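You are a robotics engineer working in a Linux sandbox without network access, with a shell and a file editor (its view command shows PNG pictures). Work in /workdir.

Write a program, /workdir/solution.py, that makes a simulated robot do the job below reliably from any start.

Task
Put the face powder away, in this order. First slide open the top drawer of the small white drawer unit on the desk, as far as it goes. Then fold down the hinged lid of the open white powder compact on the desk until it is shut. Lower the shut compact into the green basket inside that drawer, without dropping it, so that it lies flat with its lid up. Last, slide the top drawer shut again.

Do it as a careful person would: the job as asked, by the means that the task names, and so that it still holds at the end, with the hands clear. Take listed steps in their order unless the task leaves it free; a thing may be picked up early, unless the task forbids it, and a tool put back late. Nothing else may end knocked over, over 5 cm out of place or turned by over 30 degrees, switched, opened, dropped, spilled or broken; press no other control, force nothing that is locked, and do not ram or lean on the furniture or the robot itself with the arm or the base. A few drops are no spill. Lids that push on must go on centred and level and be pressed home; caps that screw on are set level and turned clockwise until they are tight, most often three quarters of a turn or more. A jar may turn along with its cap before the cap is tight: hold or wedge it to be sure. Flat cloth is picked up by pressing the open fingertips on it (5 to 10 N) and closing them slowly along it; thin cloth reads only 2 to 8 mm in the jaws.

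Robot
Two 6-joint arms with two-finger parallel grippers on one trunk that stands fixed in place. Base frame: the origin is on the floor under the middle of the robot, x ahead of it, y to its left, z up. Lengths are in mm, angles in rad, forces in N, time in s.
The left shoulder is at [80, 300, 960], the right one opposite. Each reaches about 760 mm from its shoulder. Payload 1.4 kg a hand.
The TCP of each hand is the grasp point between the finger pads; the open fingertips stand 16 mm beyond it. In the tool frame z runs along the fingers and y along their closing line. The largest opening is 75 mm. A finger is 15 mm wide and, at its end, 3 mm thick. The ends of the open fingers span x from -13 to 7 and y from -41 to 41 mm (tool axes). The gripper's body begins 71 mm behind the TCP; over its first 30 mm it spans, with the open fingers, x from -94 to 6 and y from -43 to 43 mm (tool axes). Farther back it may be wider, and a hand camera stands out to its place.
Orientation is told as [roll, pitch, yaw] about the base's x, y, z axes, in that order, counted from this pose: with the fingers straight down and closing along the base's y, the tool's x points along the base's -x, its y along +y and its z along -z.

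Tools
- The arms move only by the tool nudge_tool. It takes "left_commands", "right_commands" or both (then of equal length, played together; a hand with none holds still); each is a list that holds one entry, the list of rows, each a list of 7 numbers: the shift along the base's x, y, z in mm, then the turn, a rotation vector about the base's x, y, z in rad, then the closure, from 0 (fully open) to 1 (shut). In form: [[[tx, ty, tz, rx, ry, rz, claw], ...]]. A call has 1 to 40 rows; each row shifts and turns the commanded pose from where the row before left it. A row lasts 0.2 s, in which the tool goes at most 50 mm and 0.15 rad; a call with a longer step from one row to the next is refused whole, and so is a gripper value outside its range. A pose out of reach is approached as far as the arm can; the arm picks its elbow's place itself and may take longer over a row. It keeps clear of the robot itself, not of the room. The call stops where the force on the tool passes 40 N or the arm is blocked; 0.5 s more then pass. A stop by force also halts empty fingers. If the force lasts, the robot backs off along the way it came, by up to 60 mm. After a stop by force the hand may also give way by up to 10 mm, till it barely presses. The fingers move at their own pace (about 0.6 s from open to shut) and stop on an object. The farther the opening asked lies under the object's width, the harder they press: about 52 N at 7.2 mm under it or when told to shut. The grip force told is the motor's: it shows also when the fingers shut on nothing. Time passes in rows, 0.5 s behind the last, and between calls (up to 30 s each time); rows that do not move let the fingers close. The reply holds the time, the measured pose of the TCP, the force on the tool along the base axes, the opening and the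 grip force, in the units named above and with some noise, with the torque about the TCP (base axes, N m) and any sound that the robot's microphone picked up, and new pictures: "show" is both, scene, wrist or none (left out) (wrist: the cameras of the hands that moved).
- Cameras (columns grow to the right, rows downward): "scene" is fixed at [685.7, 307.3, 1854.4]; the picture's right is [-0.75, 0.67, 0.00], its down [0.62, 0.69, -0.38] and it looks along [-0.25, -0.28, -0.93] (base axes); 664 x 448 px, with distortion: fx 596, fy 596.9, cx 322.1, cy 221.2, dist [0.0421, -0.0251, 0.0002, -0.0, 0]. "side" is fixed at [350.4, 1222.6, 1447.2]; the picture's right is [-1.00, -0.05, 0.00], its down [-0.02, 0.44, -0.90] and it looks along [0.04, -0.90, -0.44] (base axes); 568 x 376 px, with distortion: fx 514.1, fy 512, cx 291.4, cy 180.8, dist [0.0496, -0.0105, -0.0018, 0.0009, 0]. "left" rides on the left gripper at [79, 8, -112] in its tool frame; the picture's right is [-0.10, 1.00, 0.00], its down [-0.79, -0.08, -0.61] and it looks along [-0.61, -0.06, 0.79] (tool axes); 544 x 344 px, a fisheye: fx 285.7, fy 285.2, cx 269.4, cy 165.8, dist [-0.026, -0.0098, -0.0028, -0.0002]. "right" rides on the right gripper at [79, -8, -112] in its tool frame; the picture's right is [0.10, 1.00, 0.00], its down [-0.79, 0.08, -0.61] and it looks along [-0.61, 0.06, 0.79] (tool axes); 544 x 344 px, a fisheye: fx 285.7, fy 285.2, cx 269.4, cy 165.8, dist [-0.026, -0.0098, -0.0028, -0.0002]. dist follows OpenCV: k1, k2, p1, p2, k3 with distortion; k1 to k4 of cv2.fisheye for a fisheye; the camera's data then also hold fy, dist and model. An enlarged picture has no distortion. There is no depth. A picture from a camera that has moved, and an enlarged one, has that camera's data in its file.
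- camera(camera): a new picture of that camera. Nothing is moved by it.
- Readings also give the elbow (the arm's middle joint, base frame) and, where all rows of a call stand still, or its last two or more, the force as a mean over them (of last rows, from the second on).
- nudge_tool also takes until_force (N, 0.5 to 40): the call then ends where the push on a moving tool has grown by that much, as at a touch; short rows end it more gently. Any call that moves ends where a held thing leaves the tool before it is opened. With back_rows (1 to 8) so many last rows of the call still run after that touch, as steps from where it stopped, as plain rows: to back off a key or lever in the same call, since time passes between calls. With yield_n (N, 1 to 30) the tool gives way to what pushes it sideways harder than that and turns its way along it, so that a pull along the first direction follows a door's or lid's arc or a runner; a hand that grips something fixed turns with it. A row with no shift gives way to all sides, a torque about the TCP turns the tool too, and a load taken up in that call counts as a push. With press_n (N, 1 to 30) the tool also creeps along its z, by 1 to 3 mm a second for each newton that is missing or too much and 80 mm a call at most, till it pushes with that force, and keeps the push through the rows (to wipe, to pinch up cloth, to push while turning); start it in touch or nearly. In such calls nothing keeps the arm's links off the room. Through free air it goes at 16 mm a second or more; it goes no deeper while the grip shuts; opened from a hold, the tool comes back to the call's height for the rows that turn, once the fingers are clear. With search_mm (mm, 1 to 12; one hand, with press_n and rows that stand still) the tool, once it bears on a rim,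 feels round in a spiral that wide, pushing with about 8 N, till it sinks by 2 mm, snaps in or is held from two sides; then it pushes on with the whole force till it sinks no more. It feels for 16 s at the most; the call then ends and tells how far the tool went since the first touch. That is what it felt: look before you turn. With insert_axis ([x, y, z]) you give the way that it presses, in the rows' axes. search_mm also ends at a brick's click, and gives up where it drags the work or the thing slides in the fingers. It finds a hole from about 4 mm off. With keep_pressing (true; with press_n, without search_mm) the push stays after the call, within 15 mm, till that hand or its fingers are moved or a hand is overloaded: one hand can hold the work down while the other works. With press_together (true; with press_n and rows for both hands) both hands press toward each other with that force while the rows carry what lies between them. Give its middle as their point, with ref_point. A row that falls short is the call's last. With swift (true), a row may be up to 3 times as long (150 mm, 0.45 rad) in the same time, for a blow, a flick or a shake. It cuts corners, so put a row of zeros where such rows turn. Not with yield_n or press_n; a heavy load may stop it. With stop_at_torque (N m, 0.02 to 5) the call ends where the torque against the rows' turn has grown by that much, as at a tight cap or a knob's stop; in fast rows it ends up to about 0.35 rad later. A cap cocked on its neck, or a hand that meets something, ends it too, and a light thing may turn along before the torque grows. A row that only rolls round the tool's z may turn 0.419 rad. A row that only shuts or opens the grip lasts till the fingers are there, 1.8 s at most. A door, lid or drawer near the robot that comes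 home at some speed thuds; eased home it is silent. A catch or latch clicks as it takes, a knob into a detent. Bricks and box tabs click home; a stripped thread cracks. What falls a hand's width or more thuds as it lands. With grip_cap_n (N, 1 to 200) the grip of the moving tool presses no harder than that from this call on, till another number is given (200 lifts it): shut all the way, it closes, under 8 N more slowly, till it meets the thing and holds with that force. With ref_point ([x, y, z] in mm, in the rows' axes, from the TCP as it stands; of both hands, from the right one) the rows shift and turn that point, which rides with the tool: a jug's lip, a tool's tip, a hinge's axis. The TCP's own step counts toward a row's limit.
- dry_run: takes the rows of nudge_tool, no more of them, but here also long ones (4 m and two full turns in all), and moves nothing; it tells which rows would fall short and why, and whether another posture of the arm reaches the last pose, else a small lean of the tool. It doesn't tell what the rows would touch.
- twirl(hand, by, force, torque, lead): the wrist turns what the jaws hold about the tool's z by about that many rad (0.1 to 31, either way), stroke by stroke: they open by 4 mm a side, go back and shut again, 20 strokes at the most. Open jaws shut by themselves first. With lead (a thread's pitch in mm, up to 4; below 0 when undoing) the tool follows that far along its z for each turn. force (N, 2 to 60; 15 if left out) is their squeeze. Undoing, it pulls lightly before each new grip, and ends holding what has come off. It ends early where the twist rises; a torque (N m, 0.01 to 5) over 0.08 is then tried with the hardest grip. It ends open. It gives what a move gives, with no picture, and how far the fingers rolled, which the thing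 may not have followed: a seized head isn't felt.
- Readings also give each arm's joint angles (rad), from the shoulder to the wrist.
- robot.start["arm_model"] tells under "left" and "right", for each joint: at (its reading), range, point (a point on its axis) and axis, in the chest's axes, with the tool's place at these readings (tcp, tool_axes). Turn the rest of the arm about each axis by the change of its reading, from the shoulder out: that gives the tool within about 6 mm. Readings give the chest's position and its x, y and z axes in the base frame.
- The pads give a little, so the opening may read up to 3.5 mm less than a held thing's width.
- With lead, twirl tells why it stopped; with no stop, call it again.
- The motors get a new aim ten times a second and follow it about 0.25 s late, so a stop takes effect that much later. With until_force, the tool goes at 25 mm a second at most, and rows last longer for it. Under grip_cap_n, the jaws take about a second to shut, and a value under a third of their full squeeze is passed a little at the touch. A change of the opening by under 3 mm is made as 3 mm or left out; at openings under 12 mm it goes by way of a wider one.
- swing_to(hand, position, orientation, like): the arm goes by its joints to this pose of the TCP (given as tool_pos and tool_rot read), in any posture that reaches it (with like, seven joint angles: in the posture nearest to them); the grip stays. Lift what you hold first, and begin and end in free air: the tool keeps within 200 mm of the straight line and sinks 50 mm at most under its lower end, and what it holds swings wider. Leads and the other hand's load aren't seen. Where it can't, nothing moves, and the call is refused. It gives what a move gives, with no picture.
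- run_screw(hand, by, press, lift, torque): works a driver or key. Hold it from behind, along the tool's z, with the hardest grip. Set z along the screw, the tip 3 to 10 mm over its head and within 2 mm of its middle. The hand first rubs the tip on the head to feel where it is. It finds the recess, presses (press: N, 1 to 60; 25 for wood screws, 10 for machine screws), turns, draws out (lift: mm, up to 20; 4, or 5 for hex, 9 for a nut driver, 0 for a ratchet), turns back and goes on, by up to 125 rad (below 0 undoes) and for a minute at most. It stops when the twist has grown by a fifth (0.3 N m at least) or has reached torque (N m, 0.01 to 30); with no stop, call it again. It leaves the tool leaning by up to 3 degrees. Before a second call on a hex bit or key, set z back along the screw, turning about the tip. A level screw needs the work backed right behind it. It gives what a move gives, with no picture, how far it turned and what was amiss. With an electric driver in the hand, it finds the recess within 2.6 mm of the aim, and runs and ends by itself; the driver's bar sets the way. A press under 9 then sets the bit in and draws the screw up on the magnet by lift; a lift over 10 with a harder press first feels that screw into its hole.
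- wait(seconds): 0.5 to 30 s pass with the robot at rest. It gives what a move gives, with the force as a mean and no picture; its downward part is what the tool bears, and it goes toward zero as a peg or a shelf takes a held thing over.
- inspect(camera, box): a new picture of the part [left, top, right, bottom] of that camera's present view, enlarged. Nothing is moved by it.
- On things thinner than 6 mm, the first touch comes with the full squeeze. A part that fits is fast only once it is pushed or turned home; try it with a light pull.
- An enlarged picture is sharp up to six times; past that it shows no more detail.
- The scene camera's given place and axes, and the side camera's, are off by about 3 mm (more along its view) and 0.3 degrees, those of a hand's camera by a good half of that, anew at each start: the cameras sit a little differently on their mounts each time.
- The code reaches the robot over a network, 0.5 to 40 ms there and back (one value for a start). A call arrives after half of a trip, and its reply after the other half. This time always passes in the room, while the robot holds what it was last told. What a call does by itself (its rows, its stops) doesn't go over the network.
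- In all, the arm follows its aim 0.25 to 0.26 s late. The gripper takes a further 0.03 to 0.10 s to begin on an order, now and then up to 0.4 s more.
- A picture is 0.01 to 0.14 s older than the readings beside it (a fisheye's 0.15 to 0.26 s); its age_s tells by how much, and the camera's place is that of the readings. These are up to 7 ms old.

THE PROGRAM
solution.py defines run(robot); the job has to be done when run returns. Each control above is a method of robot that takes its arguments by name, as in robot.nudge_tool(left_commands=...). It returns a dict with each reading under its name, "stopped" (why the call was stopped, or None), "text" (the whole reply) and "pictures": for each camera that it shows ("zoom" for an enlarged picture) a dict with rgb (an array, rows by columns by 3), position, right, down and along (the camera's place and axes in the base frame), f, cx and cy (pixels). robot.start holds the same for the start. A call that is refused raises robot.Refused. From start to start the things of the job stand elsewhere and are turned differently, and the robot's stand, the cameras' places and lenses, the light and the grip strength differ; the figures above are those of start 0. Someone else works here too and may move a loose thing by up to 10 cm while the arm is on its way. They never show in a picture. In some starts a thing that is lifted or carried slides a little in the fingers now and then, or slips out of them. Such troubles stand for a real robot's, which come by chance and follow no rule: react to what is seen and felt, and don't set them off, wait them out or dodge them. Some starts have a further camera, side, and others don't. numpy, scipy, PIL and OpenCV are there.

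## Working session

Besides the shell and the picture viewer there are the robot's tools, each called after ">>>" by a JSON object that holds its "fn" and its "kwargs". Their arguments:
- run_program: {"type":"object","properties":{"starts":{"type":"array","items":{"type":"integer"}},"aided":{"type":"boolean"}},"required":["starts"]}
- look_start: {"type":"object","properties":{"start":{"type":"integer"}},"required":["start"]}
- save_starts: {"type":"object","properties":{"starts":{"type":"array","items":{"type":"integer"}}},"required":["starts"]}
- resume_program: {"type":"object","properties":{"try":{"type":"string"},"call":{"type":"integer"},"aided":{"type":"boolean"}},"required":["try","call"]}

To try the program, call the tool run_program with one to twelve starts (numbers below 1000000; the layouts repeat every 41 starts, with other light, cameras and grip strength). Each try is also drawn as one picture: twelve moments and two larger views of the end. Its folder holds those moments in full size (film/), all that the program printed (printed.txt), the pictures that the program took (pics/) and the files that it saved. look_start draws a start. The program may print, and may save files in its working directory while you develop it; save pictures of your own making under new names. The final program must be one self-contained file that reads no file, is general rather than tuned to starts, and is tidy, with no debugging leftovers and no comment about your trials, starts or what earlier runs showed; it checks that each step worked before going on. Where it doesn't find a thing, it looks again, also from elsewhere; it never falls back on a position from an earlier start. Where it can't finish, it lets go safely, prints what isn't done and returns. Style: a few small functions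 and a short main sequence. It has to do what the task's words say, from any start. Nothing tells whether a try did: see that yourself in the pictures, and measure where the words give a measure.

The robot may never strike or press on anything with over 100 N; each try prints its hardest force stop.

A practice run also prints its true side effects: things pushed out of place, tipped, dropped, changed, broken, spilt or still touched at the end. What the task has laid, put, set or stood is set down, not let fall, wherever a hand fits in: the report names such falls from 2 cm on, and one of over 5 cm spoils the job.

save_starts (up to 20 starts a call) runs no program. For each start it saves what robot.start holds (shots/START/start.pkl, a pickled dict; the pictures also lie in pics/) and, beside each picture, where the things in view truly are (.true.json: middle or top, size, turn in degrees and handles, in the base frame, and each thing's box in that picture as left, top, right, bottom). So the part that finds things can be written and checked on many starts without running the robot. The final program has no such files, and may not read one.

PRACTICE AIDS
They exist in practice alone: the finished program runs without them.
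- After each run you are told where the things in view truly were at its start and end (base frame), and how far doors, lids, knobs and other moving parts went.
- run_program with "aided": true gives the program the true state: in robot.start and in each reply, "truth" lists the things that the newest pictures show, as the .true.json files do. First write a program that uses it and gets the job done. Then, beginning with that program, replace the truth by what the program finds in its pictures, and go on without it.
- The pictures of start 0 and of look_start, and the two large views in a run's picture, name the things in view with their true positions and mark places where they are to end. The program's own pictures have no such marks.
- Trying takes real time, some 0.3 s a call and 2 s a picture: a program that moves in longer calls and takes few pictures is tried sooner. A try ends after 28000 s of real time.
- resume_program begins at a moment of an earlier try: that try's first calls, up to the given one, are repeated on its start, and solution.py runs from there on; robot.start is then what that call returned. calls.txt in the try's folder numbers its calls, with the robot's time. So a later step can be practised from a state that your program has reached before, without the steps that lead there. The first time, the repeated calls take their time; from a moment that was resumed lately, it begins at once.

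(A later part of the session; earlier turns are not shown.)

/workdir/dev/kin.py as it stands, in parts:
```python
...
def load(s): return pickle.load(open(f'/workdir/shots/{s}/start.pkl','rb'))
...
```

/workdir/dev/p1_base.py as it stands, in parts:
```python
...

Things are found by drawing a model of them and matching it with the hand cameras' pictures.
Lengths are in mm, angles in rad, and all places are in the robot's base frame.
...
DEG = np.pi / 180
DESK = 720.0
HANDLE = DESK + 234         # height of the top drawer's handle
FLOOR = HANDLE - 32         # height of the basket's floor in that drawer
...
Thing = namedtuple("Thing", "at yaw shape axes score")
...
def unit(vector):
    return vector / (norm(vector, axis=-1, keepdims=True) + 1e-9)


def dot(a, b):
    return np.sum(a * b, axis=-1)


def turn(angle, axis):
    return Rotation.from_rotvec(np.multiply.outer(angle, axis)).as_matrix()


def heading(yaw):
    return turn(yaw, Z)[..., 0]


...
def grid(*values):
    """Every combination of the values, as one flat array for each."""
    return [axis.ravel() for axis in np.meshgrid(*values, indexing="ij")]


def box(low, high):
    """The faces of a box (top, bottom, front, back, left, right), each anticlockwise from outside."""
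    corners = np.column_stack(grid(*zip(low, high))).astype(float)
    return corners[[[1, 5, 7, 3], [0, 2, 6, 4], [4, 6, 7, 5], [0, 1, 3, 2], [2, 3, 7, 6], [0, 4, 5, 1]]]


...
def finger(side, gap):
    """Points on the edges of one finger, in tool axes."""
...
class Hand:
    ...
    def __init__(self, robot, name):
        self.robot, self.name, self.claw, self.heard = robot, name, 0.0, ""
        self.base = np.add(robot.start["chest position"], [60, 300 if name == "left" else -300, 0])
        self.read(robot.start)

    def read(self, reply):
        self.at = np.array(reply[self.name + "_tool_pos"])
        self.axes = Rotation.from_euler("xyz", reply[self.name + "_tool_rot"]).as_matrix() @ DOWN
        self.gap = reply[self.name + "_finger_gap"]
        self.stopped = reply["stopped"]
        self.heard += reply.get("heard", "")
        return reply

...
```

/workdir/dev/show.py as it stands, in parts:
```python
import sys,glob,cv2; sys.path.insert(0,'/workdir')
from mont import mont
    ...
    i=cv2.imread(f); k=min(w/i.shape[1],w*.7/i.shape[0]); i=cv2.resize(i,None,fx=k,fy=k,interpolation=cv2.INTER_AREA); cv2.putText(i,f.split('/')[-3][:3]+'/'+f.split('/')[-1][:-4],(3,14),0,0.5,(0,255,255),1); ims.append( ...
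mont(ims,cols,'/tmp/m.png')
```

>>> {"fn": "run_program", "kwargs": {"starts": [2,3,4,6], "aided": true}}

```text
start 2: the program ran to its end; ended at 41 s after 28 calls; force stops 0; side effects: none; picture: runs/010_start2/film.png
truly, at the start (base frame, mm): face drawer middle [850.0, -285.0, 939.0], slid to 0.0 (shut 0.0, open 320.0); setting powder compact lid middle [450.0, 132.0, 758.0], turned to 100.0 degrees (shut 0.0, open 125.0); setting powder compact middle [414.0, 127.0, 724.0], turned -82.0 degrees; champagne-cased red lipstick middle [607.0, -175.0, 772.0], turned -144.0 degrees; lilac-cased currant lipstick middle [605.0, -177.0, 752.0], turned -136.0 degrees; champagne-cased red lipstick cap middle [629.0, -204.0, 771.0], turned -144.0 degrees; navy-cased mocha lipstick cap middle [516.0, -92.0, 740.0], turned -152.0 degrees; clear-capped coral lipstick cap middle [588.0, -137.0, 756.0], turned 49.0 degrees; clear-capped coral lipstick bullet middle [587.0, -136.0, 757.0], slid to 33.0 (shut -1.0, open 34.0); clear-capped coral lipstick sleeve middle [602.0, -149.0, 759.0], turned to 810.0 degrees (shut 0.0, open 810.0); lilac-cased currant lipstick cap middle [631.0, -204.0, 752.0], turned -136.0 degrees; pink-cased rose lipstick cap middle [469.0, -49.0, 760.0], turned -141.0 degrees; clear-capped coral lipstick middle [615.0, -160.0, 761.0], turned 49.0 degrees; copper lip gloss middle [606.0, -154.0, 738.0], turned -138.0 degrees; navy-cased mocha lipstick middle [500.0, -63.0, 740.0], turned -152.0 degrees; copper lip gloss cap middle [620.0, -170.0, 738.0], turned -138.0 degrees
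truly, at the end (base frame, mm): face drawer middle [629.0, -64.0, 939.0], slid to 312.4 (shut 0.0, open 320.0); setting powder compact lid middle [450.0, 132.0, 758.0], turned to 100.0 degrees (shut 0.0, open 125.0); setting powder compact middle [414.0, 127.0, 724.0], turned -82.0 degrees; green basket middle [594.0, 23.0, 948.0], turned -48.0 degrees; pale pink lip gloss middle [581.0, 58.0, 759.0], turned -141.0 degrees; lip balm tube middle [563.0, 32.0, 762.0], turned -142.0 degrees; rose lip tint middle [558.0, 62.0, 751.0], turned -140.0 degrees; orange liquid lipstick cap middle [621.0, 57.0, 762.0], turned 28.0 degrees; yellow lip oil middle [599.0, 63.0, 755.0], turned -145.0 degrees; peach shimmer lip gloss middle [630.0, 94.0, 764.0], turned -138.0 degrees; blush compact lid middle [746.0, -57.0, 930.0], turned to -0.0 degrees (shut 0.0, open 125.0); brick red lip lacquer middle [551.0, 39.0, 749.0], turned -137.0 degrees; nude liquid lipstick middle [488.0, 10.0, 755.0], turned 162.0 degrees; blush compact middle [746.0, -57.0, 924.0], turned -135.0 degrees; clear lip gloss middle [614.0, 95.0, 752.0], turned -138.0 degrees; rose lip tint cap middle [569.0, 49.0, 752.0], turned -140.0 degrees
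truly, parts that move: face drawer slides from 0 (shut) to 320 (open) mm: 0 at the start, 0 to 312.4 on the way, 312.4 at the end; setting powder compact lid turns from 0 (shut) to 125 (open) degrees: 100 at the start, 100 to 100 on the way, 100 at the end; clear-capped coral lipstick bullet slides from -1 (shut) to 34 (open) mm: 33 at the start, 33 to 33 on the way, 33 at the end; clear-capped coral lipstick sleeve turns from 0 (shut) to 810 (open) degrees: 810 at the start, 810 to 810 on the way, 810 at the end; clear-capped dusky pink lipstick sleeve turns from 0 (shut) to 540 (open) degrees: 270 at the start, 270 to 270 on the way, 270 at the end; clear-capped dusky pink lipstick bullet slides from -1 (shut) to 23 (open) mm: 11 at the start, 11 to 11 on the way, 11 at the end; lip drawer slides from 0 (shut) to 320 (open) mm: 320 at the start, 320 to 320 on the way, 320 at the end; green eyeshadow palette lid turns from 0 (shut) to 125 (open) degrees: -0 at the start, -0 to -0 on the way, -0 at the end
                        t14 r d=[0, 0, 0] p=[702, -135, 954] F=[-2, 0, 1] gap=8.9  
 11 grip                               t15 r d=[0, 0, 0] p=[702, -135, 953] F=[-3, -1, 1] gap=8.9  
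 12                                    t20 r d=[-212, 212, 0] p=[508, 60, 955] F=[7, -2, 0] gap=8.5  
 13                                    t22 r d=[-32, 32, 0] p=[478, 90, 956] F=[5, -5, 0] gap=8.5  
 14                                    t23 r d=[11, -11, 0] p=[479, 90, 956] F=[6, 5, 0] gap=8.5  
 15                                    t25 r d=[0, 0, 0] p=[474, 94, 955] F=[2, 2, 0] gap=50.0  
 16                                    t26 r d=[-32, 32, 0] p=[440, 127, 958] F=[-2, -5, 3] gap=50.0  
 17 <lambda>                           t26 r d=[0, 0, 0] p=[440, 128, 958] F=[-2, -3, 2] gap=50.0   D312 C[414, 127, 724] y-172 t0 L100
 18 go                                 t28 r d=[0, -60, 110] p=[443, 70, 1054] F=[-4, -3, -4] gap=50.0  
 19 go                                 t31 r d=[-93, -370, -34] p=[344, -297, 1026] F=[-6, 0, -4] gap=75.1  
 20 go                                 t33 l d=[-8, -180, 24] p=[294, 269, 1022] F=[-4, 2, -4] gap=75.1  
 21 <lambda>                           t34 l d=[0, 0, 0] p=[294, 269, 1023] F=[-1, 1, -2] gap=75.1   D312 C[414, 127, 724] y-172 t0 L100 B[594, 23] y-48
 22 go                                 t35 l d=[93, -129, -13] p=[370, 158, 1012] F=[-7, 4, -4] gap=75.1  left hand out of reach, approached as far as the arm can: row 5 (row 5: joint 4 at its end (1 is at the shou 
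 23 <lambda>                           t36 l d=[0, 0, 0] p=[370, 158, 1012] F=[-5, 3, -2] gap=75.1   D312 C[414, 127, 724] y-172 t0 L100 B[594, 23] y-48
 24 go                                 t37 l d=[30, 92, 58] p=[401, 250, 1065] F=[4, -2, 1] gap=75.1  
 25 go                                 t38 l d=[91, -177, 9] p=[425, 202, 1072] F=[-9, 4, -7] gap=75.1  left hand out of reach, approached as far as the arm can: row 2 (row 2: joint 4 at its end (1 is at the shou 
 26 <lambda>                           t39 l d=[0, 0, 0] p=[425, 202, 1072] F=[-5, 2, -4] gap=75.1   D312 C[414, 127, 724] y-172 t0 L100 B[594, 23] y-48
 27 go                                 t40 l d=[159, -168, -42] p=[510, 117, 1048] F=[-3, 2, 0] gap=59.9  left hand out of reach, approached as far as the arm can: row 4 (row 4: joint 4 at its end (1 is at the shou 
 28 <lambda>                           t41 l d=[0, 0, 0] p=[511, 117, 1051] F=[1, 1, 1] gap=59.9   D312 C[414, 127, 724] y-172 t0 L100 B[594, 23] y-48

start 3: the program ran to its end; ended at 40 s after 28 calls; force stops 0; side effects: none; picture: runs/010_start3/film.png
truly, at the start (base frame, mm): face drawer middle [815.0, -320.0, 939.0], slid to 0.0 (shut 0.0, open 320.0); setting powder compact lid middle [395.0, 313.0, 758.0], turned to 100.0 degrees (shut 0.0, open 125.0); setting powder compact middle [428.0, 332.0, 724.0], turned 120.0 degrees; green basket middle [713.0, -268.0, 948.0], turned -45.0 degrees; champagne-cased red lipstick middle [571.0, -210.0, 772.0], turned -144.0 degrees; lilac-cased currant lipstick middle [570.0, -212.0, 752.0], turned -136.0 degrees; champagne-cased red lipstick cap middle [594.0, -240.0, 771.0], turned -144.0 degrees; clear-capped coral lipstick cap middle [552.0, -172.0, 756.0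], turned 49.0 degrees; clear-capped coral lipstick bullet middle [552.0, -172.0, 757.0], slid to 33.0 (shut -1.0, open 34.0); navy-cased mocha lipstick cap middle [480.0, -128.0, 740.0], turned -152.0 degrees; clear-capped coral lipstick sleeve middle [567.0, -184.0, 759.0], turned to 810.0 degrees (shut 0.0, open 810.0); clear-capped coral lipstick middle [580.0, -195.0, 761.0], turned 49.0 degrees; lilac-cased currant lipstick cap middle [596.0, -239.0, 752.0], turned -136.0 degrees; pink-cased rose lipstick cap middle [434.0, -85.0, 760.0], turned -141.0 degrees; navy-cased mocha lipstick middle [465.0, -98.0, 740.0], turned -152.0 degrees; red liquid lipstick middle [590.0, -181.0, 754.0], turned -137.0 degrees
truly, at the end (base frame, mm): face drawer middle [589.0, -94.0, 939.0], slid to 320.0 (shut 0.0, open 320.0); setting powder compact lid middle [395.0, 313.0, 758.0], turned to 100.0 degrees (shut 0.0, open 125.0); setting powder compact middle [428.0, 332.0, 724.0], turned 120.0 degrees; green basket middle [487.0, -42.0, 948.0], turned -45.0 degrees; blush compact lid middle [667.0, -88.0, 930.0], turned to -0.0 degrees (shut 0.0, open 125.0); blush compact middle [667.0, -88.0, 924.0], turned -135.0 degrees; contour palette lid middle [598.0, -199.0, 930.0], turned to -0.0 degrees (shut 0.0, open 125.0); contour palette middle [598.0, -199.0, 924.0], turned -135.0 degrees; lip balm tube middle [527.0, -3.0, 762.0], turned -142.0 degrees; nude liquid lipstick middle [452.0, -25.0, 755.0], turned 162.0 degrees; clear-capped dusky pink lipstick middle [491.0, -50.0, 755.0], turned -117.0 degrees; lip balm tube cap middle [550.0, -32.0, 763.0], turned -142.0 degrees; nude liquid lipstick cap middle [448.0, -39.0, 755.0], turned 162.0 degrees; clear-capped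 dusky pink lipstick sleeve middle [516.0, -62.0, 757.0], turned to 270.0 degrees (shut 0.0, open 540.0); pink-cased rose lipstick cap middle [434.0, -85.0, 760.0], turned -141.0 degrees; clear-capped dusky pink lipstick cap middle [523.0, -65.0, 758.0], turned -117.0 degrees
truly, parts that move: face drawer slides from 0 (shut) to 320 (open) mm: 0 at the start, 0 to 320 on the way, 320 at the end; setting powder compact lid turns from 0 (shut) to 125 (open) degrees: 100 at the start, 100 to 100 on the way, 100 at the end; clear-capped coral lipstick bullet slides from -1 (shut) to 34 (open) mm: 33 at the start, 33 to 33 on the way, 33 at the end; clear-capped coral lipstick sleeve turns from 0 (shut) to 810 (open) degrees: 810 at the start, 810 to 810 on the way, 810 at the end; clear-capped dusky pink lipstick sleeve turns from 0 (shut) to 540 (open) degrees: 270 at the start, 270 to 270 on the way, 270 at the end; clear-capped dusky pink lipstick bullet slides from -1 (shut) to 23 (open) mm: 11 at the start, 11 to 11 on the way, 11 at the end; lip drawer slides from 0 (shut) to 320 (open) mm: 320 at the start, 320 to 320 on the way, 320 at the end; contour palette lid turns from 0 (shut) to 125 (open) degrees: -0 at the start, -0 to -0 on the way, -0 at the end
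9, -135, 955] F=[-4, -1, 2] gap=75.0   D0 C[428, 332, 724] y30 t0 L100 B[713, -268] y-45
  9 go                                 t13 r d=[37, -37, 4] p=[666, -168, 956] F=[-6, 0, 1] gap=75.0  
 10 grip                               t14 r d=[0, 0, 0] p=[668, -169, 972] F=[-4, -1, 0] gap=7.2  
 11 grip                               t15 r d=[0, 0, 0] p=[668, -169, 972] F=[-4, 0, 1] gap=7.0  
 12                                    t20 r d=[-212, 212, 0] p=[466, 32, 969] F=[4, -4, 1] gap=7.0  
 13                                    t22 r d=[-32, 32, 0] p=[437, 61, 968] F=[3, -4, 2] gap=7.0  
 14                                    t22 r d=[11, -11, 0] p=[439, 59, 968] F=[0, 3, 0] gap=7.0  
 15                                    t23 r d=[0, 0, 0] p=[437, 60, 958] F=[-1, -1, 2] gap=50.0  
 16                                    t24 r d=[-32, 32, 0] p=[406, 93, 955] F=[-1, -4, 2] gap=50.0  
 17 <lambda>                           t25 r d=[0, 0, 0] p=[406, 93, 955] F=[-1, -3, 2] gap=50.0   D320 C[428, 332, 724] y30 t0 L100 B[487, -42] y-45
 18 go                                 t27 r d=[0, -60, 110] p=[406, 34, 1055] F=[-2, -3, -3] gap=50.0  
 19 go                                 t30 r d=[-55, -334, -35] p=[349, -298, 1026] F=[-7, 0, -4] gap=74.9  
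 20 go                                 t31 l d=[-9, -182, 25] p=[291, 269, 1022] F=[-1, 0, -2] gap=75.0  
 21 <lambda>                           t32 l d=[0, 0, 0] p=[292, 269, 1022] F=[0, 1, -1] gap=75.0   D320 C[428, 332, 724] y30 t0 L100 B[487, -42] y-45
 22 go                                 t33 l d=[107, 60, -12] p=[396, 329, 1014] F=[0, 0, 0] gap=75.0  
 23 <lambda>                           t34 l d=[0, 0, 0] p=[396, 329, 1014] F=[-2, -1, -2] gap=75.0   D320 C[428, 332, 724] y30 t0 L100 B[487, -42] y-45
 24 go                                 t35 l d=[4, -79, 56] p=[399, 252, 1065] F=[-2, 0, -3] gap=75.0  
 25 go                                 t36 l d=[58, -214, 9] p=[415, 190, 1072] F=[-7, 3, -6] gap=75.0  left hand out of reach, approached as far as the arm can: row 3 (row 3: joint 4 at its end (1 is at the shou 
 26 <lambda>                           t37 l d=[0, 0, 0] p=[415, 190, 1072] F=[-6, 2, -3] gap=75.0   D320 C[428, 332, 724] y30 t0 L100 B[487, -42] y-45
 27 go                                 t39 l d=[61, -221, -42] p=[475, -30, 1032] F=[-6, 5, -4] gap=60.0  
 28 <lambda>                           t40 l d=[0, 0, 0] p=[476, -31, 1032] F=[-5, 4, -3] gap=60.0   D320 C[428, 332, 724] y30 t0 L100 B[487, -42] y-45

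start 4: the program ran to its end; ended at 40 s after 28 calls; force stops 0; side effects: none; picture: runs/010_start4/film.png
truly, at the start (base frame, mm): face drawer middle [815.0, -320.0, 939.0], slid to 0.0 (shut 0.0, open 320.0); setting powder compact lid middle [425.0, 269.0, 758.0], turned to 100.0 degrees (shut 0.0, open 125.0); setting powder compact middle [392.0, 251.0, 724.0], turned -61.0 degrees; green basket middle [792.0, -243.0, 948.0], turned -152.0 degrees; champagne-cased red lipstick middle [571.0, -210.0, 772.0], turned -144.0 degrees; lilac-cased currant lipstick middle [570.0, -212.0, 752.0], turned -136.0 degrees; champagne-cased red lipstick cap middle [594.0, -240.0, 771.0], turned -144.0 degrees; clear-capped coral lipstick cap middle [552.0, -172.0, 756.0], turned 49.0 degrees; clear-capped coral lipstick bullet middle [552.0, -172.0, 757.0], slid to 33.0 (shut -1.0, open 34.0); navy-cased mocha lipstick cap middle [480.0, -128.0, 740.0], turned -152.0 degrees; clear-capped coral lipstick sleeve middle [567.0, -184.0, 759.0], turned to 810.0 degrees (shut 0.0, open 810.0); clear-capped coral lipstick middle [580.0, -195.0, 761.0], turned 49.0 degrees; lilac-cased currant lipstick cap middle [596.0, -239.0, 752.0], turned -136.0 degrees; pink-cased rose lipstick cap middle [434.0, -85.0, 760.0], turned -141.0 degrees; copper lip gloss middle [570.0, -189.0, 738.0], turned -138.0 degrees; navy-cased mocha lipstick middle [465.0, -98.0, 740.0], turned -152.0 degrees
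truly, at the end (base frame, mm): face drawer middle [589.0, -94.0, 939.0], slid to 320.0 (shut 0.0, open 320.0); setting powder compact lid middle [425.0, 269.0, 758.0], turned to 100.0 degrees (shut 0.0, open 125.0); setting powder compact middle [392.0, 251.0, 724.0], turned -61.0 degrees; green basket middle [566.0, -17.0, 948.0], turned -152.0 degrees; blush compact lid middle [709.0, -83.0, 930.0], turned to -0.0 degrees (shut 0.0, open 125.0); blush compact middle [709.0, -83.0, 924.0], turned -135.0 degrees; pale pink lip gloss middle [546.0, 23.0, 759.0], turned -141.0 degrees; lip balm tube middle [527.0, -3.0, 762.0], turned -142.0 degrees; orange liquid lipstick cap middle [586.0, 22.0, 762.0], turned 28.0 degrees; peach shimmer lip gloss middle [594.0, 59.0, 764.0], turned -138.0 degrees; rose lip tint middle [523.0, 26.0, 751.0], turned -140.0 degrees; yellow lip oil middle [564.0, 27.0, 755.0], turned -145.0 degrees; clear lip gloss middle [579.0, 60.0, 752.0], turned -138.0 degrees; brick red lip lacquer middle [515.0, 3.0, 749.0], turned -137.0 degrees; foundation pump middle [709.0, 104.0, 826.0], slid to -0.0 (shut 0.0, open 5.0); lip balm tube cap middle [550.0, -32.0, 763.0], turned -142.0 degrees
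truly, parts that move: face drawer slides from 0 (shut) to 320 (open) mm: 0 at the start, 0 to 320 on the way, 320 at the end; setting powder compact lid turns from 0 (shut) to 125 (open) degrees: 100 at the start, 100 to 100 on the way, 100 at the end; clear-capped coral lipstick bullet slides from -1 (shut) to 34 (open) mm: 33 at the start, 33 to 33 on the way, 33 at the end; clear-capped coral lipstick sleeve turns from 0 (shut) to 810 (open) degrees: 810 at the start, 810 to 810 on the way, 810 at the end; clear-capped dusky pink lipstick sleeve turns from 0 (shut) to 540 (open) degrees: 270 at the start, 270 to 270 on the way, 270 at the end; clear-capped dusky pink lipstick bullet slides from -1 (shut) to 23 (open) mm: 11 at the start, 11 to 11 on the way, 11 at the end; lip drawer slides from 0 (shut) to 320 (open) mm: 320 at the start, 320 to 320 on the way, 320 at the end; green eyeshadow palette lid turns from 0 (shut) to 125 (open) degrees: -0 at the start, -0 to -0 on the way, -0 at the end
        t13 r d=[36, -37, 3] p=[666, -170, 959] F=[-4, 0, 2] gap=75.1  
 10 grip                               t14 r d=[0, 0, 0] p=[666, -170, 949] F=[-2, 0, 1] gap=8.7  
 11 grip                               t15 r d=[0, 0, 0] p=[666, -170, 949] F=[-2, 0, 1] gap=8.7  
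 12                                    t20 r d=[-212, 212, 0] p=[467, 32, 951] F=[6, -2, 0] gap=8.7  
 13                                    t22 r d=[-32, 32, 0] p=[439, 60, 952] F=[6, -5, 1] gap=8.7  
 14                                    t23 r d=[11, -11, 0] p=[440, 60, 952] F=[4, 4, 0] gap=8.7  
 15                                    t24 r d=[0, 0, 0] p=[440, 60, 952] F=[0, 1, 0] gap=49.9  
 16                                    t25 r d=[-32, 32, 0] p=[405, 92, 958] F=[-1, -4, 2] gap=49.9  
 17 <lambda>                           t26 r d=[0, 0, 0] p=[404, 92, 958] F=[-1, -3, 2] gap=49.9   D320 C[392, 251, 724] y-151 t0 L100 B[566, -17] y-152
 18 go                                 t28 r d=[0, -60, 110] p=[403, 35, 1055] F=[0, 0, -4] gap=49.9  
 19 go                                 t30 r d=[-53, -335, -35] p=[349, -299, 1028] F=[-4, 1, -3] gap=74.8  
 20 go                                 t32 l d=[-9, -178, 24] p=[290, 274, 1022] F=[-2, 0, -3] gap=75.1  
 21 <lambda>                           t32 l d=[0, 0, 0] p=[290, 274, 1022] F=[-1, 1, -3] gap=75.1   D320 C[392, 251, 724] y-151 t0 L100 B[566, -17] y-152
 22 go                                 t34 l d=[72, -19, -12] p=[362, 256, 1014] F=[-7, 1, -4] gap=75.1  
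 23 <lambda>                           t34 l d=[0, 0, 0] p=[362, 256, 1014] F=[-4, 1, -2] gap=75.1   D320 C[392, 251, 724] y-151 t0 L100 B[566, -17] y-152
 24 go                                 t36 l d=[38, -6, 56] p=[401, 250, 1065] F=[-4, 0, -5] gap=75.1  
 25 go                                 t37 l d=[56, -212, 9] p=[421, 169, 1069] F=[-3, 2, -2] gap=75.1  left hand out of reach, approached as far as the arm can: row 3 (row 3: joint 4 at its end (1 is at the shou 
 26 <lambda>                           t37 l d=[0, 0, 0] p=[421, 169, 1069] F=[-4, 2, -3] gap=75.1   D320 C[392, 251, 724] y-151 t0 L100 B[566, -17] y-152
 27 go                                 t39 l d=[135, -176, -39] p=[493, 77, 1052] F=[-2, 1, -1] gap=60.0  left hand out of reach, approached as far as the arm can: row 4 (row 4: joint 4 at its end (1 is at the shou 
 28 <lambda>                           t40 l d=[0, 0, 0] p=[493, 77, 1052] F=[-3, 2, -1] gap=60.0   D320 C[392, 251, 724] y-151 t0 L100 B[566, -17] y-152

start 6: the program ran to its end; ended at 41 s after 28 calls; force stops 0; side effects: none; picture: runs/010_start6/film.png
truly, at the start (base frame, mm): face drawer middle [886.0, -249.0, 939.0], slid to 0.0 (shut 0.0, open 320.0); setting powder compact lid middle [499.0, 402.0, 758.0], turned to 100.0 degrees (shut 0.0, open 125.0); setting powder compact middle [479.0, 371.0, 724.0], turned -33.0 degrees; green basket middle [861.0, -137.0, 948.0], turned -139.0 degrees; bronze-cased brown lipstick middle [518.0, 63.0, 739.0], turned 136.0 degrees; rose lip tint middle [593.0, 97.0, 751.0], turned -140.0 degrees; nude liquid lipstick middle [523.0, 45.0, 755.0], turned 162.0 degrees; champagne-cased red lipstick middle [642.0, -140.0, 772.0], turned -144.0 degrees; bronze-cased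 brown lipstick cap middle [497.0, 41.0, 739.0], turned 136.0 degrees; champagne-cased red lipstick cap middle [665.0, -169.0, 771.0], turned -144.0 degrees; lilac-cased currant lipstick middle [641.0, -142.0, 752.0], turned -136.0 degrees; brick red lip lacquer middle [586.0, 74.0, 749.0], turned -137.0 degrees; navy-cased mocha lipstick cap middle [551.0, -57.0, 740.0], turned -152.0 degrees; pale pink lip gloss middle [616.0, 94.0, 759.0], turned -141.0 degrees; berry lip gloss middle [608.0, 99.0, 739.0], turned -142.0 degrees; slim gold-cased sand lipstick middle [527.0, 44.0, 737.0], turned 133.0 degrees
truly, at the end (base frame, mm): face drawer middle [674.0, -38.0, 939.0], slid to 299.4 (shut 0.0, open 320.0); setting powder compact lid middle [499.0, 402.0, 758.0], turned to 100.0 degrees (shut 0.0, open 125.0); setting powder compact middle [479.0, 371.0, 724.0], turned -33.0 degrees; green basket middle [650.0, 75.0, 948.0], turned -139.0 degrees; rose lip tint middle [593.0, 97.0, 751.0], turned -140.0 degrees; nude liquid lipstick middle [523.0, 45.0, 755.0], turned 162.0 degrees; pale pink lip gloss middle [616.0, 94.0, 759.0], turned -141.0 degrees; lip balm tube middle [598.0, 68.0, 762.0], turned -142.0 degrees; brick red lip lacquer middle [586.0, 74.0, 749.0], turned -137.0 degrees; yellow lip oil middle [634.0, 98.0, 755.0], turned -145.0 degrees; orange liquid lipstick cap middle [657.0, 92.0, 762.0], turned 28.0 degrees; bronze-cased brown lipstick middle [518.0, 63.0, 739.0], turned 136.0 degrees; peach shimmer lip gloss middle [665.0, 129.0, 764.0], turned -138.0 degrees; mini lip gloss middle [589.0, 87.0, 738.0], turned -136.0 degrees; clear lip gloss middle [649.0, 131.0, 752.0], turned -138.0 degrees; nude liquid lipstick cap middle [519.0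, 32.0, 755.0], turned 162.0 degrees
truly, parts that move: face drawer slides from 0 (shut) to 320 (open) mm: 0 at the start, 0 to 299.4 on the way, 299.4 at the end; setting powder compact lid turns from 0 (shut) to 125 (open) degrees: 100 at the start, 100 to 100 on the way, 100 at the end; clear-capped coral lipstick bullet slides from -1 (shut) to 34 (open) mm: 33 at the start, 33 to 33 on the way, 33 at the end; clear-capped coral lipstick sleeve turns from 0 (shut) to 810 (open) degrees: 810 at the start, 810 to 810 on the way, 810 at the end; clear-capped dusky pink lipstick sleeve turns from 0 (shut) to 540 (open) degrees: 270 at the start, 270 to 270 on the way, 270 at the end; lip drawer slides from 0 (shut) to 320 (open) mm: 320 at the start, 320 to 320 on the way, 320 at the end; contour palette lid turns from 0 (shut) to 125 (open) degrees: -0 at the start, -0 to -0 on the way, -0 at the end; blush compact lid turns from 0 (shut) to 125 (open) degrees: -0 at the start, -0 to -0 on the way, -0 at the end
d=[0, 0, 0] p=[736, -96, 963] F=[-2, 0, 1] gap=8.0  
 11 grip                               t15 r d=[0, 0, 0] p=[736, -96, 963] F=[-2, 0, 1] gap=8.0  
 12                                    t20 r d=[-212, 212, 0] p=[546, 94, 961] F=[9, -2, 1] gap=8.0  
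 13                                    t22 r d=[-32, 32, 0] p=[520, 120, 961] F=[9, -4, 2] gap=8.0  
 14                                    t23 r d=[11, -11, 0] p=[521, 120, 961] F=[8, 2, 1] gap=8.0  
 15                                    t24 r d=[0, 0, 0] p=[522, 117, 959] F=[0, 0, 0] gap=50.2  
 16                                    t25 r d=[-32, 32, 0] p=[473, 163, 959] F=[-2, -6, 2] gap=50.2  
 17 <lambda>                           t26 r d=[0, 0, 0] p=[473, 163, 959] F=[-2, -3, 2] gap=50.2   D299 C[479, 371, 724] y-123 t0 L100 B[650, 75] y-139
 18 go                                 t28 r d=[0, -60, 110] p=[473, 105, 1052] F=[-2, -3, -4] gap=50.2  
 19 go                                 t31 r d=[-123, -405, -32] p=[348, -300, 1030] F=[-3, 0, -2] gap=74.9  
 20 go                                 t33 l d=[-8, -180, 24] p=[292, 270, 1020] F=[-3, 2, -4] gap=74.9  
 21 <lambda>                           t34 l d=[0, 0, 0] p=[292, 270, 1020] F=[-1, 0, -2] gap=74.9   D299 C[479, 371, 724] y-123 t0 L100 B[650, 75] y-139
 22 go                                 t35 l d=[157, 96, -10] p=[387, 327, 1018] F=[-8, -2, -4] gap=74.9  left hand out of reach, approached as far as the arm can: row 4 (row 4: joint 4 at its end (1 is at the shou 
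 23 <lambda>                           t36 l d=[0, 0, 0] p=[387, 328, 1018] F=[-5, 0, -3] gap=74.9   D299 C[479, 371, 724] y-123 t0 L100 B[650, 75] y-139
 24 go                                 t37 l d=[13, -78, 52] p=[401, 255, 1063] F=[-3, 0, -3] gap=74.9  
 25 go                                 t38 l d=[127, -146, 11] p=[423, 228, 1071] F=[-6, 2, -5] gap=74.9  left hand out of reach, approached as far as the arm can: row 2 (row 2: joint 4 at its end (1 is at the shou 
 26 <lambda>                           t39 l d=[0, 0, 0] p=[423, 228, 1071] F=[-6, 2, -4] gap=74.9   D299 C[479, 371, 724] y-123 t0 L100 B[650, 75] y-139
 27 go                                 t40 l d=[216, -142, -41] p=[496, 181, 1058] F=[-9, 3, -6] gap=60.0  left hand out of reach, approached as far as the arm can: row 3 (row 3: joint 4 at its end (1 is at the shou 
 28 <lambda>                           t40 l d=[0, 0, 0] p=[496, 181, 1058] F=[-4, 0, -3] gap=60.0   D299 C[479, 371, 724] y-123 t0 L100 B[650, 75] y-139
```

```bash
cd /workdir; cat > dev/lp.py <<'E'
import pickle,glob,numpy as np,cv2,sys
sys.path.insert(0,'/workdir')
def log(run): return pickle.load(open(glob.glob(f'/workdir/runs/{run}*/log.pkl')[0],'rb'))
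def shots(run,hand=None):
    out=[]
    for i,(t,k,r) in enumerate(log(run)):
        if i==0: continue
        for c,p in (r.get('pictures') or {}).items():
            if hand in(None,c): out.append((i,t,c,p,r))
    return out
def sheet(ims,cols,w=400,out='/tmp/m.png',names=None):
    ims=[cv2.resize(np.ascontiguousarray(i),(w,int(w*ims[0].shape[0]/ims[0].shape[1])),interpolation=cv2.INTER_AREA if i.shape[1]>w else cv2.INTER_LINEAR) for i in ims]
    if names:
        for i,n in zip(ims,names): cv2.putText(i,str(n),(2,12),0,0.42,(0,255,255),1)
    while len(ims)%cols: ims.append(ims[0]*0)
    cv2.imwrite(out,np.vstack([np.hstack(ims[i:i+cols]) for i in range(0,len(ims),cols)]))
E
python3 - <<'E'
import sys; sys.path.insert(0,'/workdir/dev')
from lp import *
ims=[]
S={s:shots(f'010_start{s}') for s in (2,3,4,6)}
for j in (0,1,2,4,5,7):
    for s in S: ims.append(S[s][j][3]['rgb'][...,::-1])
sheet(ims,4,440)
E
```

```text
(no output)
```

View /tmp/m.png

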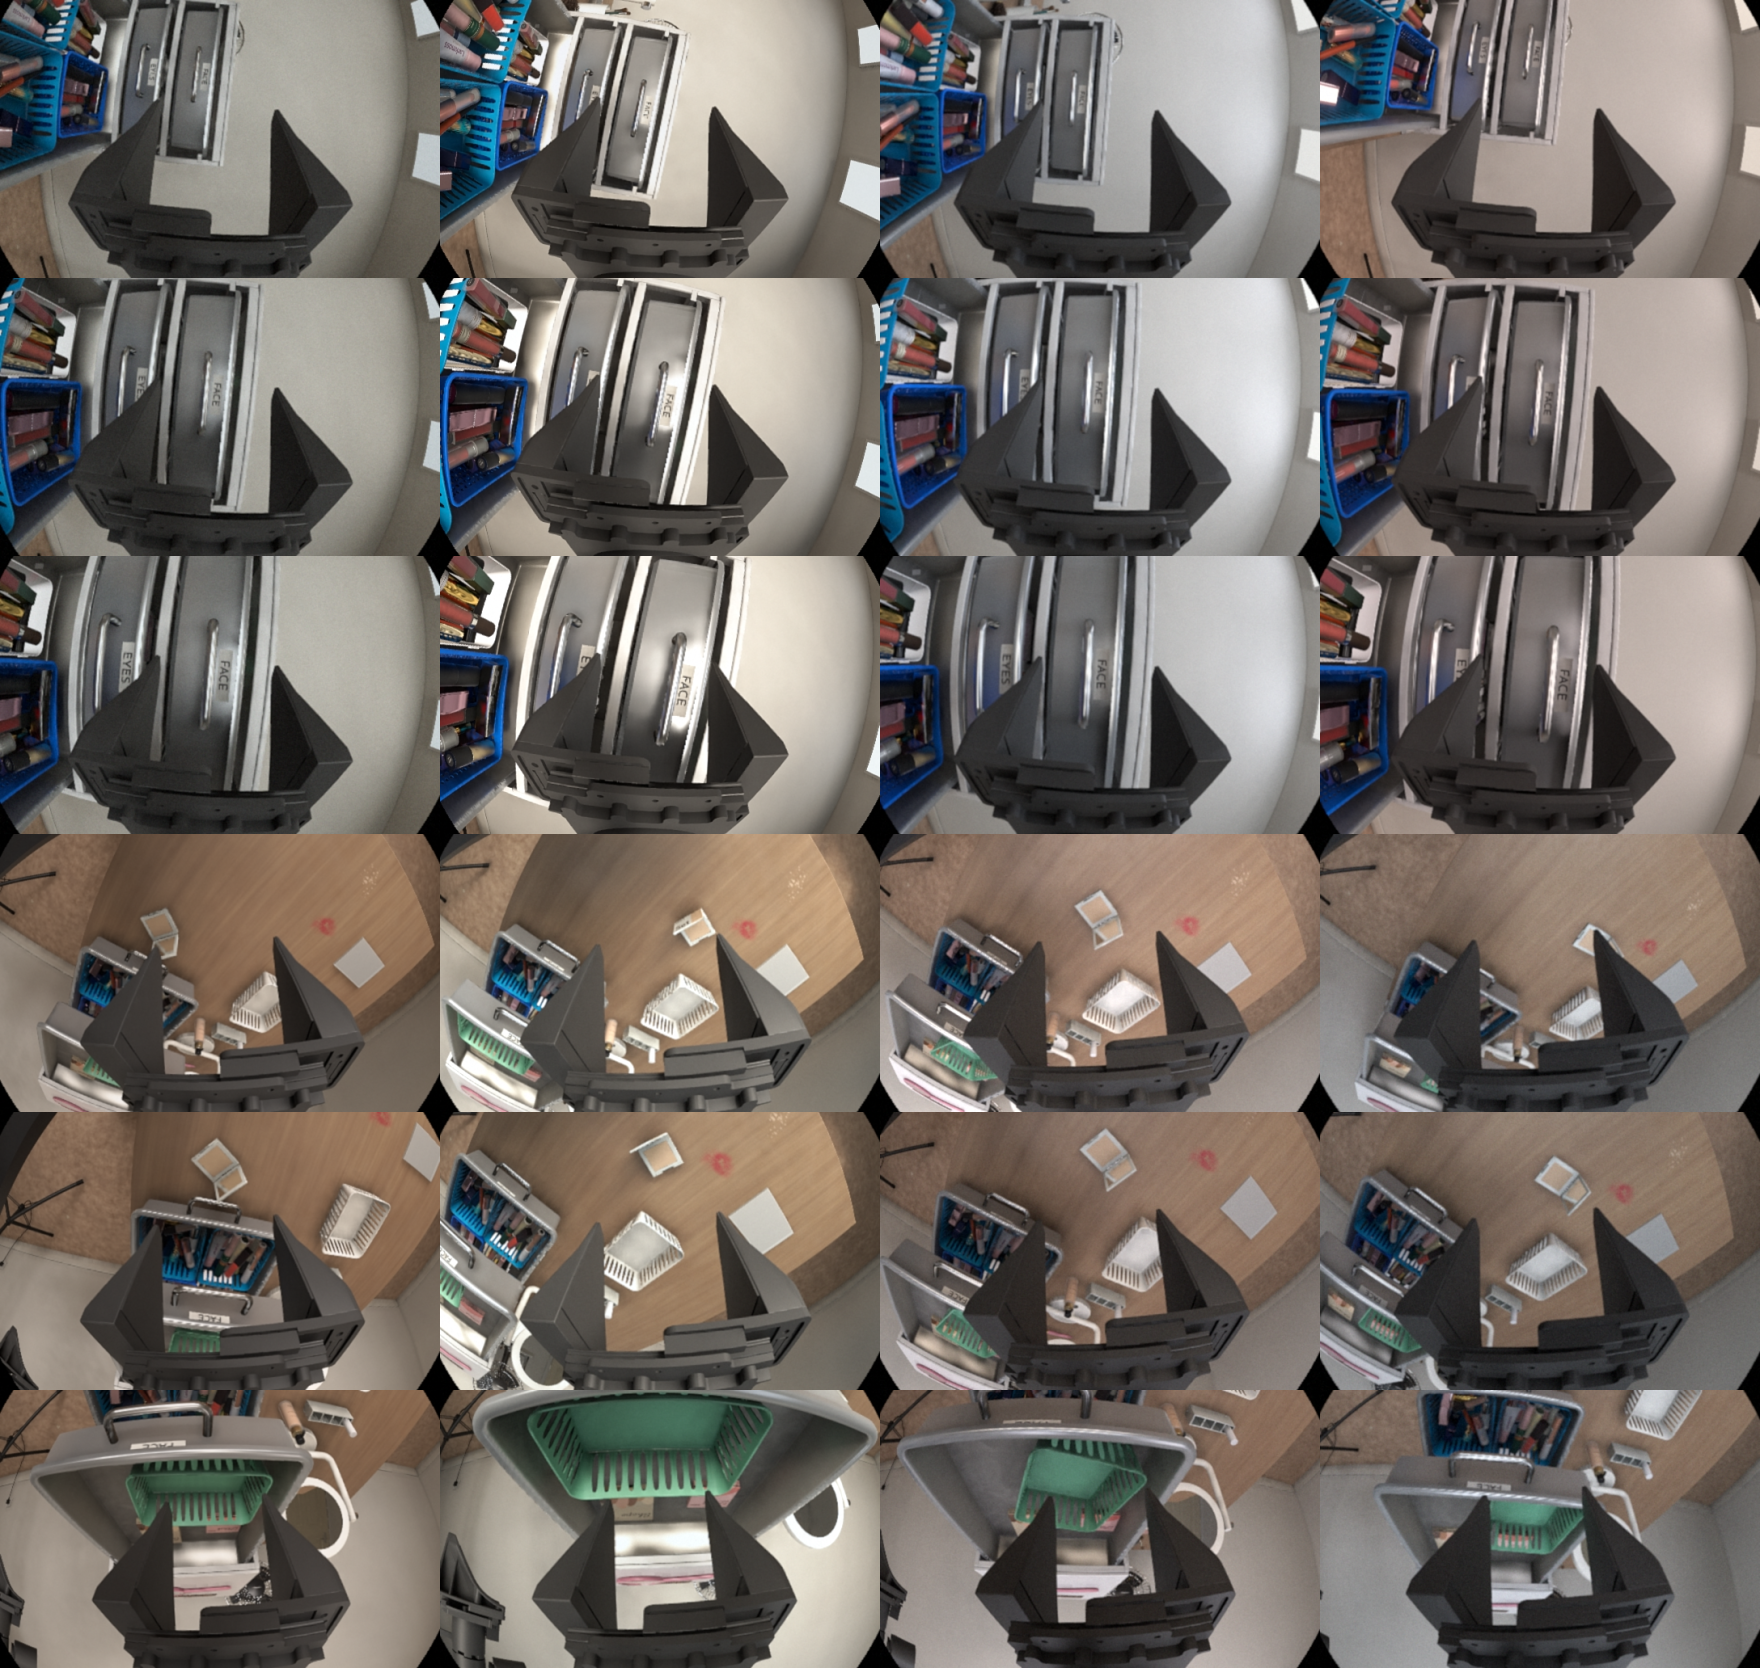

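```bash
cd /workdir; cat > dev/p2_vision.py <<'E'
from p1_base import *
# ---------------------------------------------------------------- what things look like
# A model is a list of (faces, shade), painted in order; x points to the thing's front.
# Its first part is the patch of background that is compared too.

def compact_model(lid):
    def swung(faces):
        return faces @ turn(-lid, Y).T + [-30, 0, 8]
    return [(np.vstack([box((-39, -39, -3), (39, 39, 14)), swung(box((0, -39, -7), (69, 39, 11)))]), 0),
            (box((-30, -30, 0), (30, 30, 8)), 1), (box((-22, -23, 8), (22, 23, 8))[:1], 0.25),
            (swung(box((0, -30, 0), (60, 30, 4))), 1), (swung(box((8, -23, 0), (53, 23, 0))[1:2]), 0.35),
            (swung(box((0, 8, 4), (60, 30, 4))[:1]), 0.25)]


def unit_model(_):
    def strip(depth, half, low, high):
        return box((depth, -half, low), (depth, half, high))[2:3]
    parts = [(strip(-33, 162, -148, 61), 1)]
    for z in (-96, 0):
        parts += [(strip(-33, 150, z - 36, z + 46), 0), (strip(-28, 138, z - 33, z + 26), 0.5),
                  (strip(-24, 140, z + 25, z + 32), 0.9), (strip(-27, 25, z + 11, z + 25), 0.8),
                  (strip(0, 45, z - 3, z + 4), 0.8)]
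    return parts


def basket_model(_):
    angles = np.arange(12) // 3 * 90 * DEG + np.arange(12) % 3 * 45 * DEG
    middles = np.repeat([[1, 1, 0], [-1, 1, 0], [-1, -1, 0], [1, -1, 0]], 3, axis=0)
    rim = middles * [46.5, 63.5, 0] + 16 * heading(angles) + 54 * Z
    foot = middles * [42, 57.5, 0] + 10 * heading(angles)
    walls = np.stack([foot, np.roll(foot, -1, 0), np.roll(rim, -1, 0), rim], axis=1)
    return [(box((-80, -97, -5), (80, 97, 62)), 0), (walls, 0.75), (walls[:, ::-1], 0.75),
            (box((-52, -67, 0), (52, 67, 0))[:1], 1)]


def whiteness(red, green, blue):
    return np.minimum(red, blue) - np.maximum(red, green)


def brightness(red, green, blue):
    return red + green + blue


def greenness(red, green, blue):
    return np.clip(green - np.maximum(red, blue) + 0.3 * (green - red), 0, 0.3)


Kind = namedtuple("Kind", "model feature level middle radius")
COMPACT = Kind(compact_model, whiteness, DESK, np.array([-10, 0, 20]), 70)
UNIT = Kind(unit_model, brightness, HANDLE, np.array([-30, 0, -40]), 180)
BASKET = Kind(basket_model, greenness, FLOOR, np.array([0, 0, 35]), 125)


# ---------------------------------------------------------------- finding them

def paint(parts, axes, origin, rays, soft):
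    """The shades that rays from the camera meet on a model, and how far it covers them."""
    image, cover = np.zeros(len(rays), np.float32), None
    for faces, shade in parts:
        corners = faces @ axes.T + origin
        edges = unit(np.cross(np.roll(corners, -1, 1), corners))
        edges = edges[dot(edges[:, 0], corners[:, 2]) > 0].astype(np.float32)
        inside = np.clip(0.5 + edges @ rays.T / np.float32(soft), 0, 1)
        across = np.maximum(inside[:, :2] + inside[:, 2:] - 1, 0)
        share = np.minimum((across[:, 0] * across[:, 1]).sum(0), 1)
        image += share * (shade - image)
        cover = share if cover is None else cover
    return image, cover


class View:
    """A new picture from a hand's camera, with the hand itself blanked out."""

    def __init__(self, hand):
        self.picture = picture = hand.nudge(show="wrist")["pictures"][hand.name]
        self.eye, self.tool = np.array(picture["position"]), hand.at
        self.rgb = np.log(picture["rgb"].astype(np.float32) + 6)
        rows, columns = np.indices(self.rgb.shape[:2])
        hidden = (np.hypot(columns - picture["cx"], rows - picture["cy"]) > 0.93 * picture["f"]).astype(np.uint8)
        body = np.column_stack(grid([-94, -45, 8], np.linspace(-50, 50, 7), [-62, -85]))
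        fingers = [finger(side, hand.gap).reshape(6, 9, 3) for side in (-1, 1)]
        for part in [body] + [points[:, piece].reshape(-1, 3) for points in fingers for piece in (slice(4), slice(3, 7), slice(6, 9))]:
            outline = self.pixels(part @ hand.axes.T + hand.at - self.eye)
            cv2.fillConvexPoly(hidden, cv2.convexHull(outline.astype(np.int32)), 1)
        self.known = 1 - cv2.dilate(hidden, np.ones((11, 11))).astype(np.float32)

    def pixels(self, rays):
        x, y, z = np.array([self.picture[key] for key in ("right", "down", "along")]) @ rays.T
        off = np.hypot(x, y) + 1e-9
        angle = np.minimum(np.arctan2(off, z), 1.3)
        scale = angle * np.polyval([*self.picture["dist"][::-1], 1], angle ** 2) / off
        return np.column_stack([self.picture["cx"] + self.picture["f"] * x * scale,
                                self.picture["cy"] + self.picture["fy"] * y * scale]).astype(np.float32)

    def patch(self, kind, middle, half, pitch, blur):
        """Rays through a square round a place, pitch mm apart; what they see; where that is known; its softness."""
        sight = middle - self.eye
        right = unit(np.cross(self.picture["down"], sight))
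        steps = np.arange(-half, half + 1) * pitch
        rays = sight + steps[:, None] * right + steps[:, None, None] * unit(np.cross(sight, right))
        where = self.pixels(rays.reshape(-1, 3)).reshape(len(steps), -1, 2)
        sigma = blur * pitch / norm(sight) * self.picture["f"]
        seen = kind.feature(*cv2.split(self.rgb)) * self.known
        seen, known = (cv2.remap(cv2.GaussianBlur(layer, (0, 0), sigma), where, None, cv2.INTER_LINEAR)
                       for layer in (seen, self.known))
        return rays, seen / (known + 1e-3), known > 0.7, np.hypot(3 * sigma, 3) / self.picture["f"]

    def search(self, kind, places, yaws, shapes, tries=4):
        """The best match of a model near any of the places."""
        pitch, found = kind.radius / 18, []
        for place in places:
            rays, seen, known, soft = self.patch(kind, place + kind.middle * Z, 30, pitch, 0.7)
            if known.mean() < 0.2 or seen[known].std() < 0.02:
                continue
            inner = unit(rays[12:-12, 12:-12]).reshape(-1, 3).astype(np.float32)
            layers = [(known * seen ** power).astype(np.float32) for power in range(3)]
            for yaw, shape in zip(*grid(yaws, shapes)):
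                axes = turn(yaw, Z)
                drawn, cover = (layer.reshape(37, 37) for layer in
                                paint(kind.model(shape), axes, place - self.eye, inner, soft))
                n, s, d, ss, sd, dd = (cv2.matchTemplate(layers[i], cover * drawn ** j, cv2.TM_CCORR)
                                       for i, j in ((0, 0), (1, 0), (0, 1), (2, 0), (1, 1), (0, 2)))
                score = (n * sd - s * d) / np.sqrt(np.abs((n * ss - s * s) * (n * dd - d * d)) + 1)
                score *= np.clip(n / cover.sum() / 0.7, 0, 1)
                row, column = np.unravel_index(score.argmax(), score.shape)
                found.append(Thing(place + rays[row + 18, column + 18] - rays[30, 30], yaw, shape, axes, score.max()))
        best = sorted(found, key=lambda thing: -thing.score)[:tries]
        return max((self.fit(kind, thing) for thing in best), key=lambda thing: thing.score, default=None)

    def fit(self, kind, thing, loose=1.0):
        """Refine a guess. The thing stands upright, so a tilt in the picture is the error of the hand's reading."""
        state = np.array([*thing.at, thing.yaw, thing.shape, 0, 0])
        steps = np.array([3, 3, 3, 0.05, 0.1, 0.05, 0.05])

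        def posed(state):
            tilt = turn(1.0, np.append(state[5:], 0))
            return tilt @ turn(state[3], Z), self.tool + (state[:3] - self.tool) @ tilt

        def drawn(state, rays):
            return paint(kind.model(state[4]), posed(state)[0], state[:3] - self.eye, rays, soft)

        def misfit(change):
            trial = state + (change - 10) * steps
            image = drawn(trial, rays)[0]
            doubts = np.array([(posed(trial)[1][2] - kind.level) / 8, *trial[5:] / (3 * DEG)]) / loose
            return np.r_[25 * (unit(image - image.mean()) - seen), doubts, (change - 10) / 15]

        for blur in (2.0, 0.6):
            rays, seen, known, soft = self.patch(kind, state[:3] + posed(state)[0] @ kind.middle, 36, kind.radius / 34, blur)
            rays = unit(rays).reshape(-1, 3).astype(np.float32)
            cover = drawn(state, rays)[1] > 0.5
            used = cover & known.ravel()
            if used.sum() < 200:
                return thing._replace(score=0)
            rays, seen = rays[used], unit(seen.ravel()[used] - seen.ravel()[used].mean())
            result = least_squares(misfit, np.full(7, 10.0), diff_step=0.005, max_nfev=15, ftol=2e-3)
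            state = state + (result.x - 10) * steps
        score = (1 - result.cost / 25 ** 2) * min(1, used.sum() / cover.sum() / 0.4)
        axes, at = posed(state)
        self.last = state
        return Thing(at, state[3], state[4], axes, score)
E
cat > dev/vt.py <<'E'
import sys,time; sys.path.insert(0,'/workdir/dev')
from lp import *
from p2_vision import *
np.set_printoptions(precision=1,suppress=True,linewidth=170)
class Fake(Hand):
    def __init__(s,r,name): s.name=name; s.heard=''; s.r=r; s.read(r)
    def nudge(s,*a,**k): return s.r
def view(r,name): return View(Fake(r,name))
def overlay(v,kind,t,pic=None,col=(0,255,255),first=1):
    im=np.ascontiguousarray(v.picture['rgb'][...,::-1]) if pic is None else pic
    if pic is None:
        im=cv2.resize(im,None,fx=2,fy=2,interpolation=cv2.INTER_CUBIC)
        c,_=cv2.findContours(cv2.resize(v.known,None,fx=2,fy=2).astype(np.uint8),cv2.RETR_LIST,cv2.CHAIN_APPROX_SIMPLE); cv2.drawContours(im,c,-1,(255,0,255),1)
    if t is None: return im
    tilt=t.axes@turn(t.yaw,Z).T; at=v.tool+tilt@(t.at-v.tool)
    for faces,sh in kind.model(t.shape)[first:]:
        for q in faces@t.axes.T+at-v.eye:
            if np.cross(q[1]-q[0],q[2]-q[1])@q[0]>0: continue
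            P=np.vstack([np.linspace(q[i],q[(i+1)%4],8) for i in range(4)])
            cv2.polylines(im,[((v.pixels(P)*2+0.5)*16).astype(np.int32)],True,col,1,cv2.LINE_AA,4)
    return im
def crop(v,im,t,kind,k=1.0):
    tilt=t.axes@turn(t.yaw,Z).T; at=v.tool+tilt@(t.at-v.tool)+t.axes@kind.middle
    c=v.pixels((at-v.eye)[None])[0]*2; h=int(k*kind.radius/norm(at-v.eye)*570)
    return cv2.getRectSubPix(im,(2*h,2*h),(float(c[0]),float(c[1])))
def tiltof(t): return np.degrees(Rotation.from_matrix(t.axes@turn(t.yaw,Z).T).as_rotvec()[:2])
def tr(r,name):
    for t in r.get('truth',[]):
        if t['name']==name: return t
E
python3 - <<'E'
import sys; sys.path.insert(0,'/workdir/dev')
from vt import *
ims=[];rect=[]
for j in (0,1,2):
  for s in (2,3,4,6):
    i,tag,c,p,r=shots(f'010_start{s}')[j]
    v=view(r,'right'); h=np.array(tr(r,'face drawer')['handles'][0]); t0=time.time()
    if j==0:
        x,y=grid(np.arange(620,790,50),np.arange(-210,-10,60))
        t=v.search(UNIT,np.c_[x,y,0*x+HANDLE],np.array([120,135,150])*DEG,[0])
    else: t=v.fit(UNIT,Thing(h,135*DEG,0,None,0))
    print(s,j,t.at-h,round(t.yaw/DEG,1),tiltof(t),round(t.score,2),round(time.time()-t0,2))
    ims.append(overlay(v,UNIT,t,first=0))
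sheet(ims,4,480)
E
```

```text
2 0 [ 0.4  8.3 11.3] 132.2 [4.7 2.3] 0.65 0.96
3 0 [  6.4 -33.    0.7] 162.4 [ 2.2 -3.4] 0.48 1.06
4 0 [16.  18.2  7.2] 123.8 [1.7 2.6] 0.67 0.93
6 0 [-7.1  2.6 18.8] 131.9 [2.4 1.5] 0.7 0.72
2 1 [-13.    6.9 -11.8] 133.0 [-0.6 -2.5] 0.57 0.17
3 1 [-19.6 -16.   36.7] 146.1 [8.2 5.5] 0.46 0.26
4 1 [ 13.5 -31.6   9.6] 157.6 [-3.   5.2] 0.26 0.17
6 1 [ -1.4 -31.2  39.8] 156.0 [ 1.7 10.7] 0.38 0.18
2 2 [10.6 13.4 -6.1] 138.6 [ 0.5 -1.9] 0.66 0.14
3 2 [ 0.6 48.9 11. ] 103.9 [16.8  6.6] -0.01 0.22
4 2 [ 18.8  -7.2 -10.3] 156.7 [-4.9 -2.6] 0.46 0.25
6 2 [39.1 46.2 14.7] 143.7 [-0.9  1.8] 0.48 0.27
```

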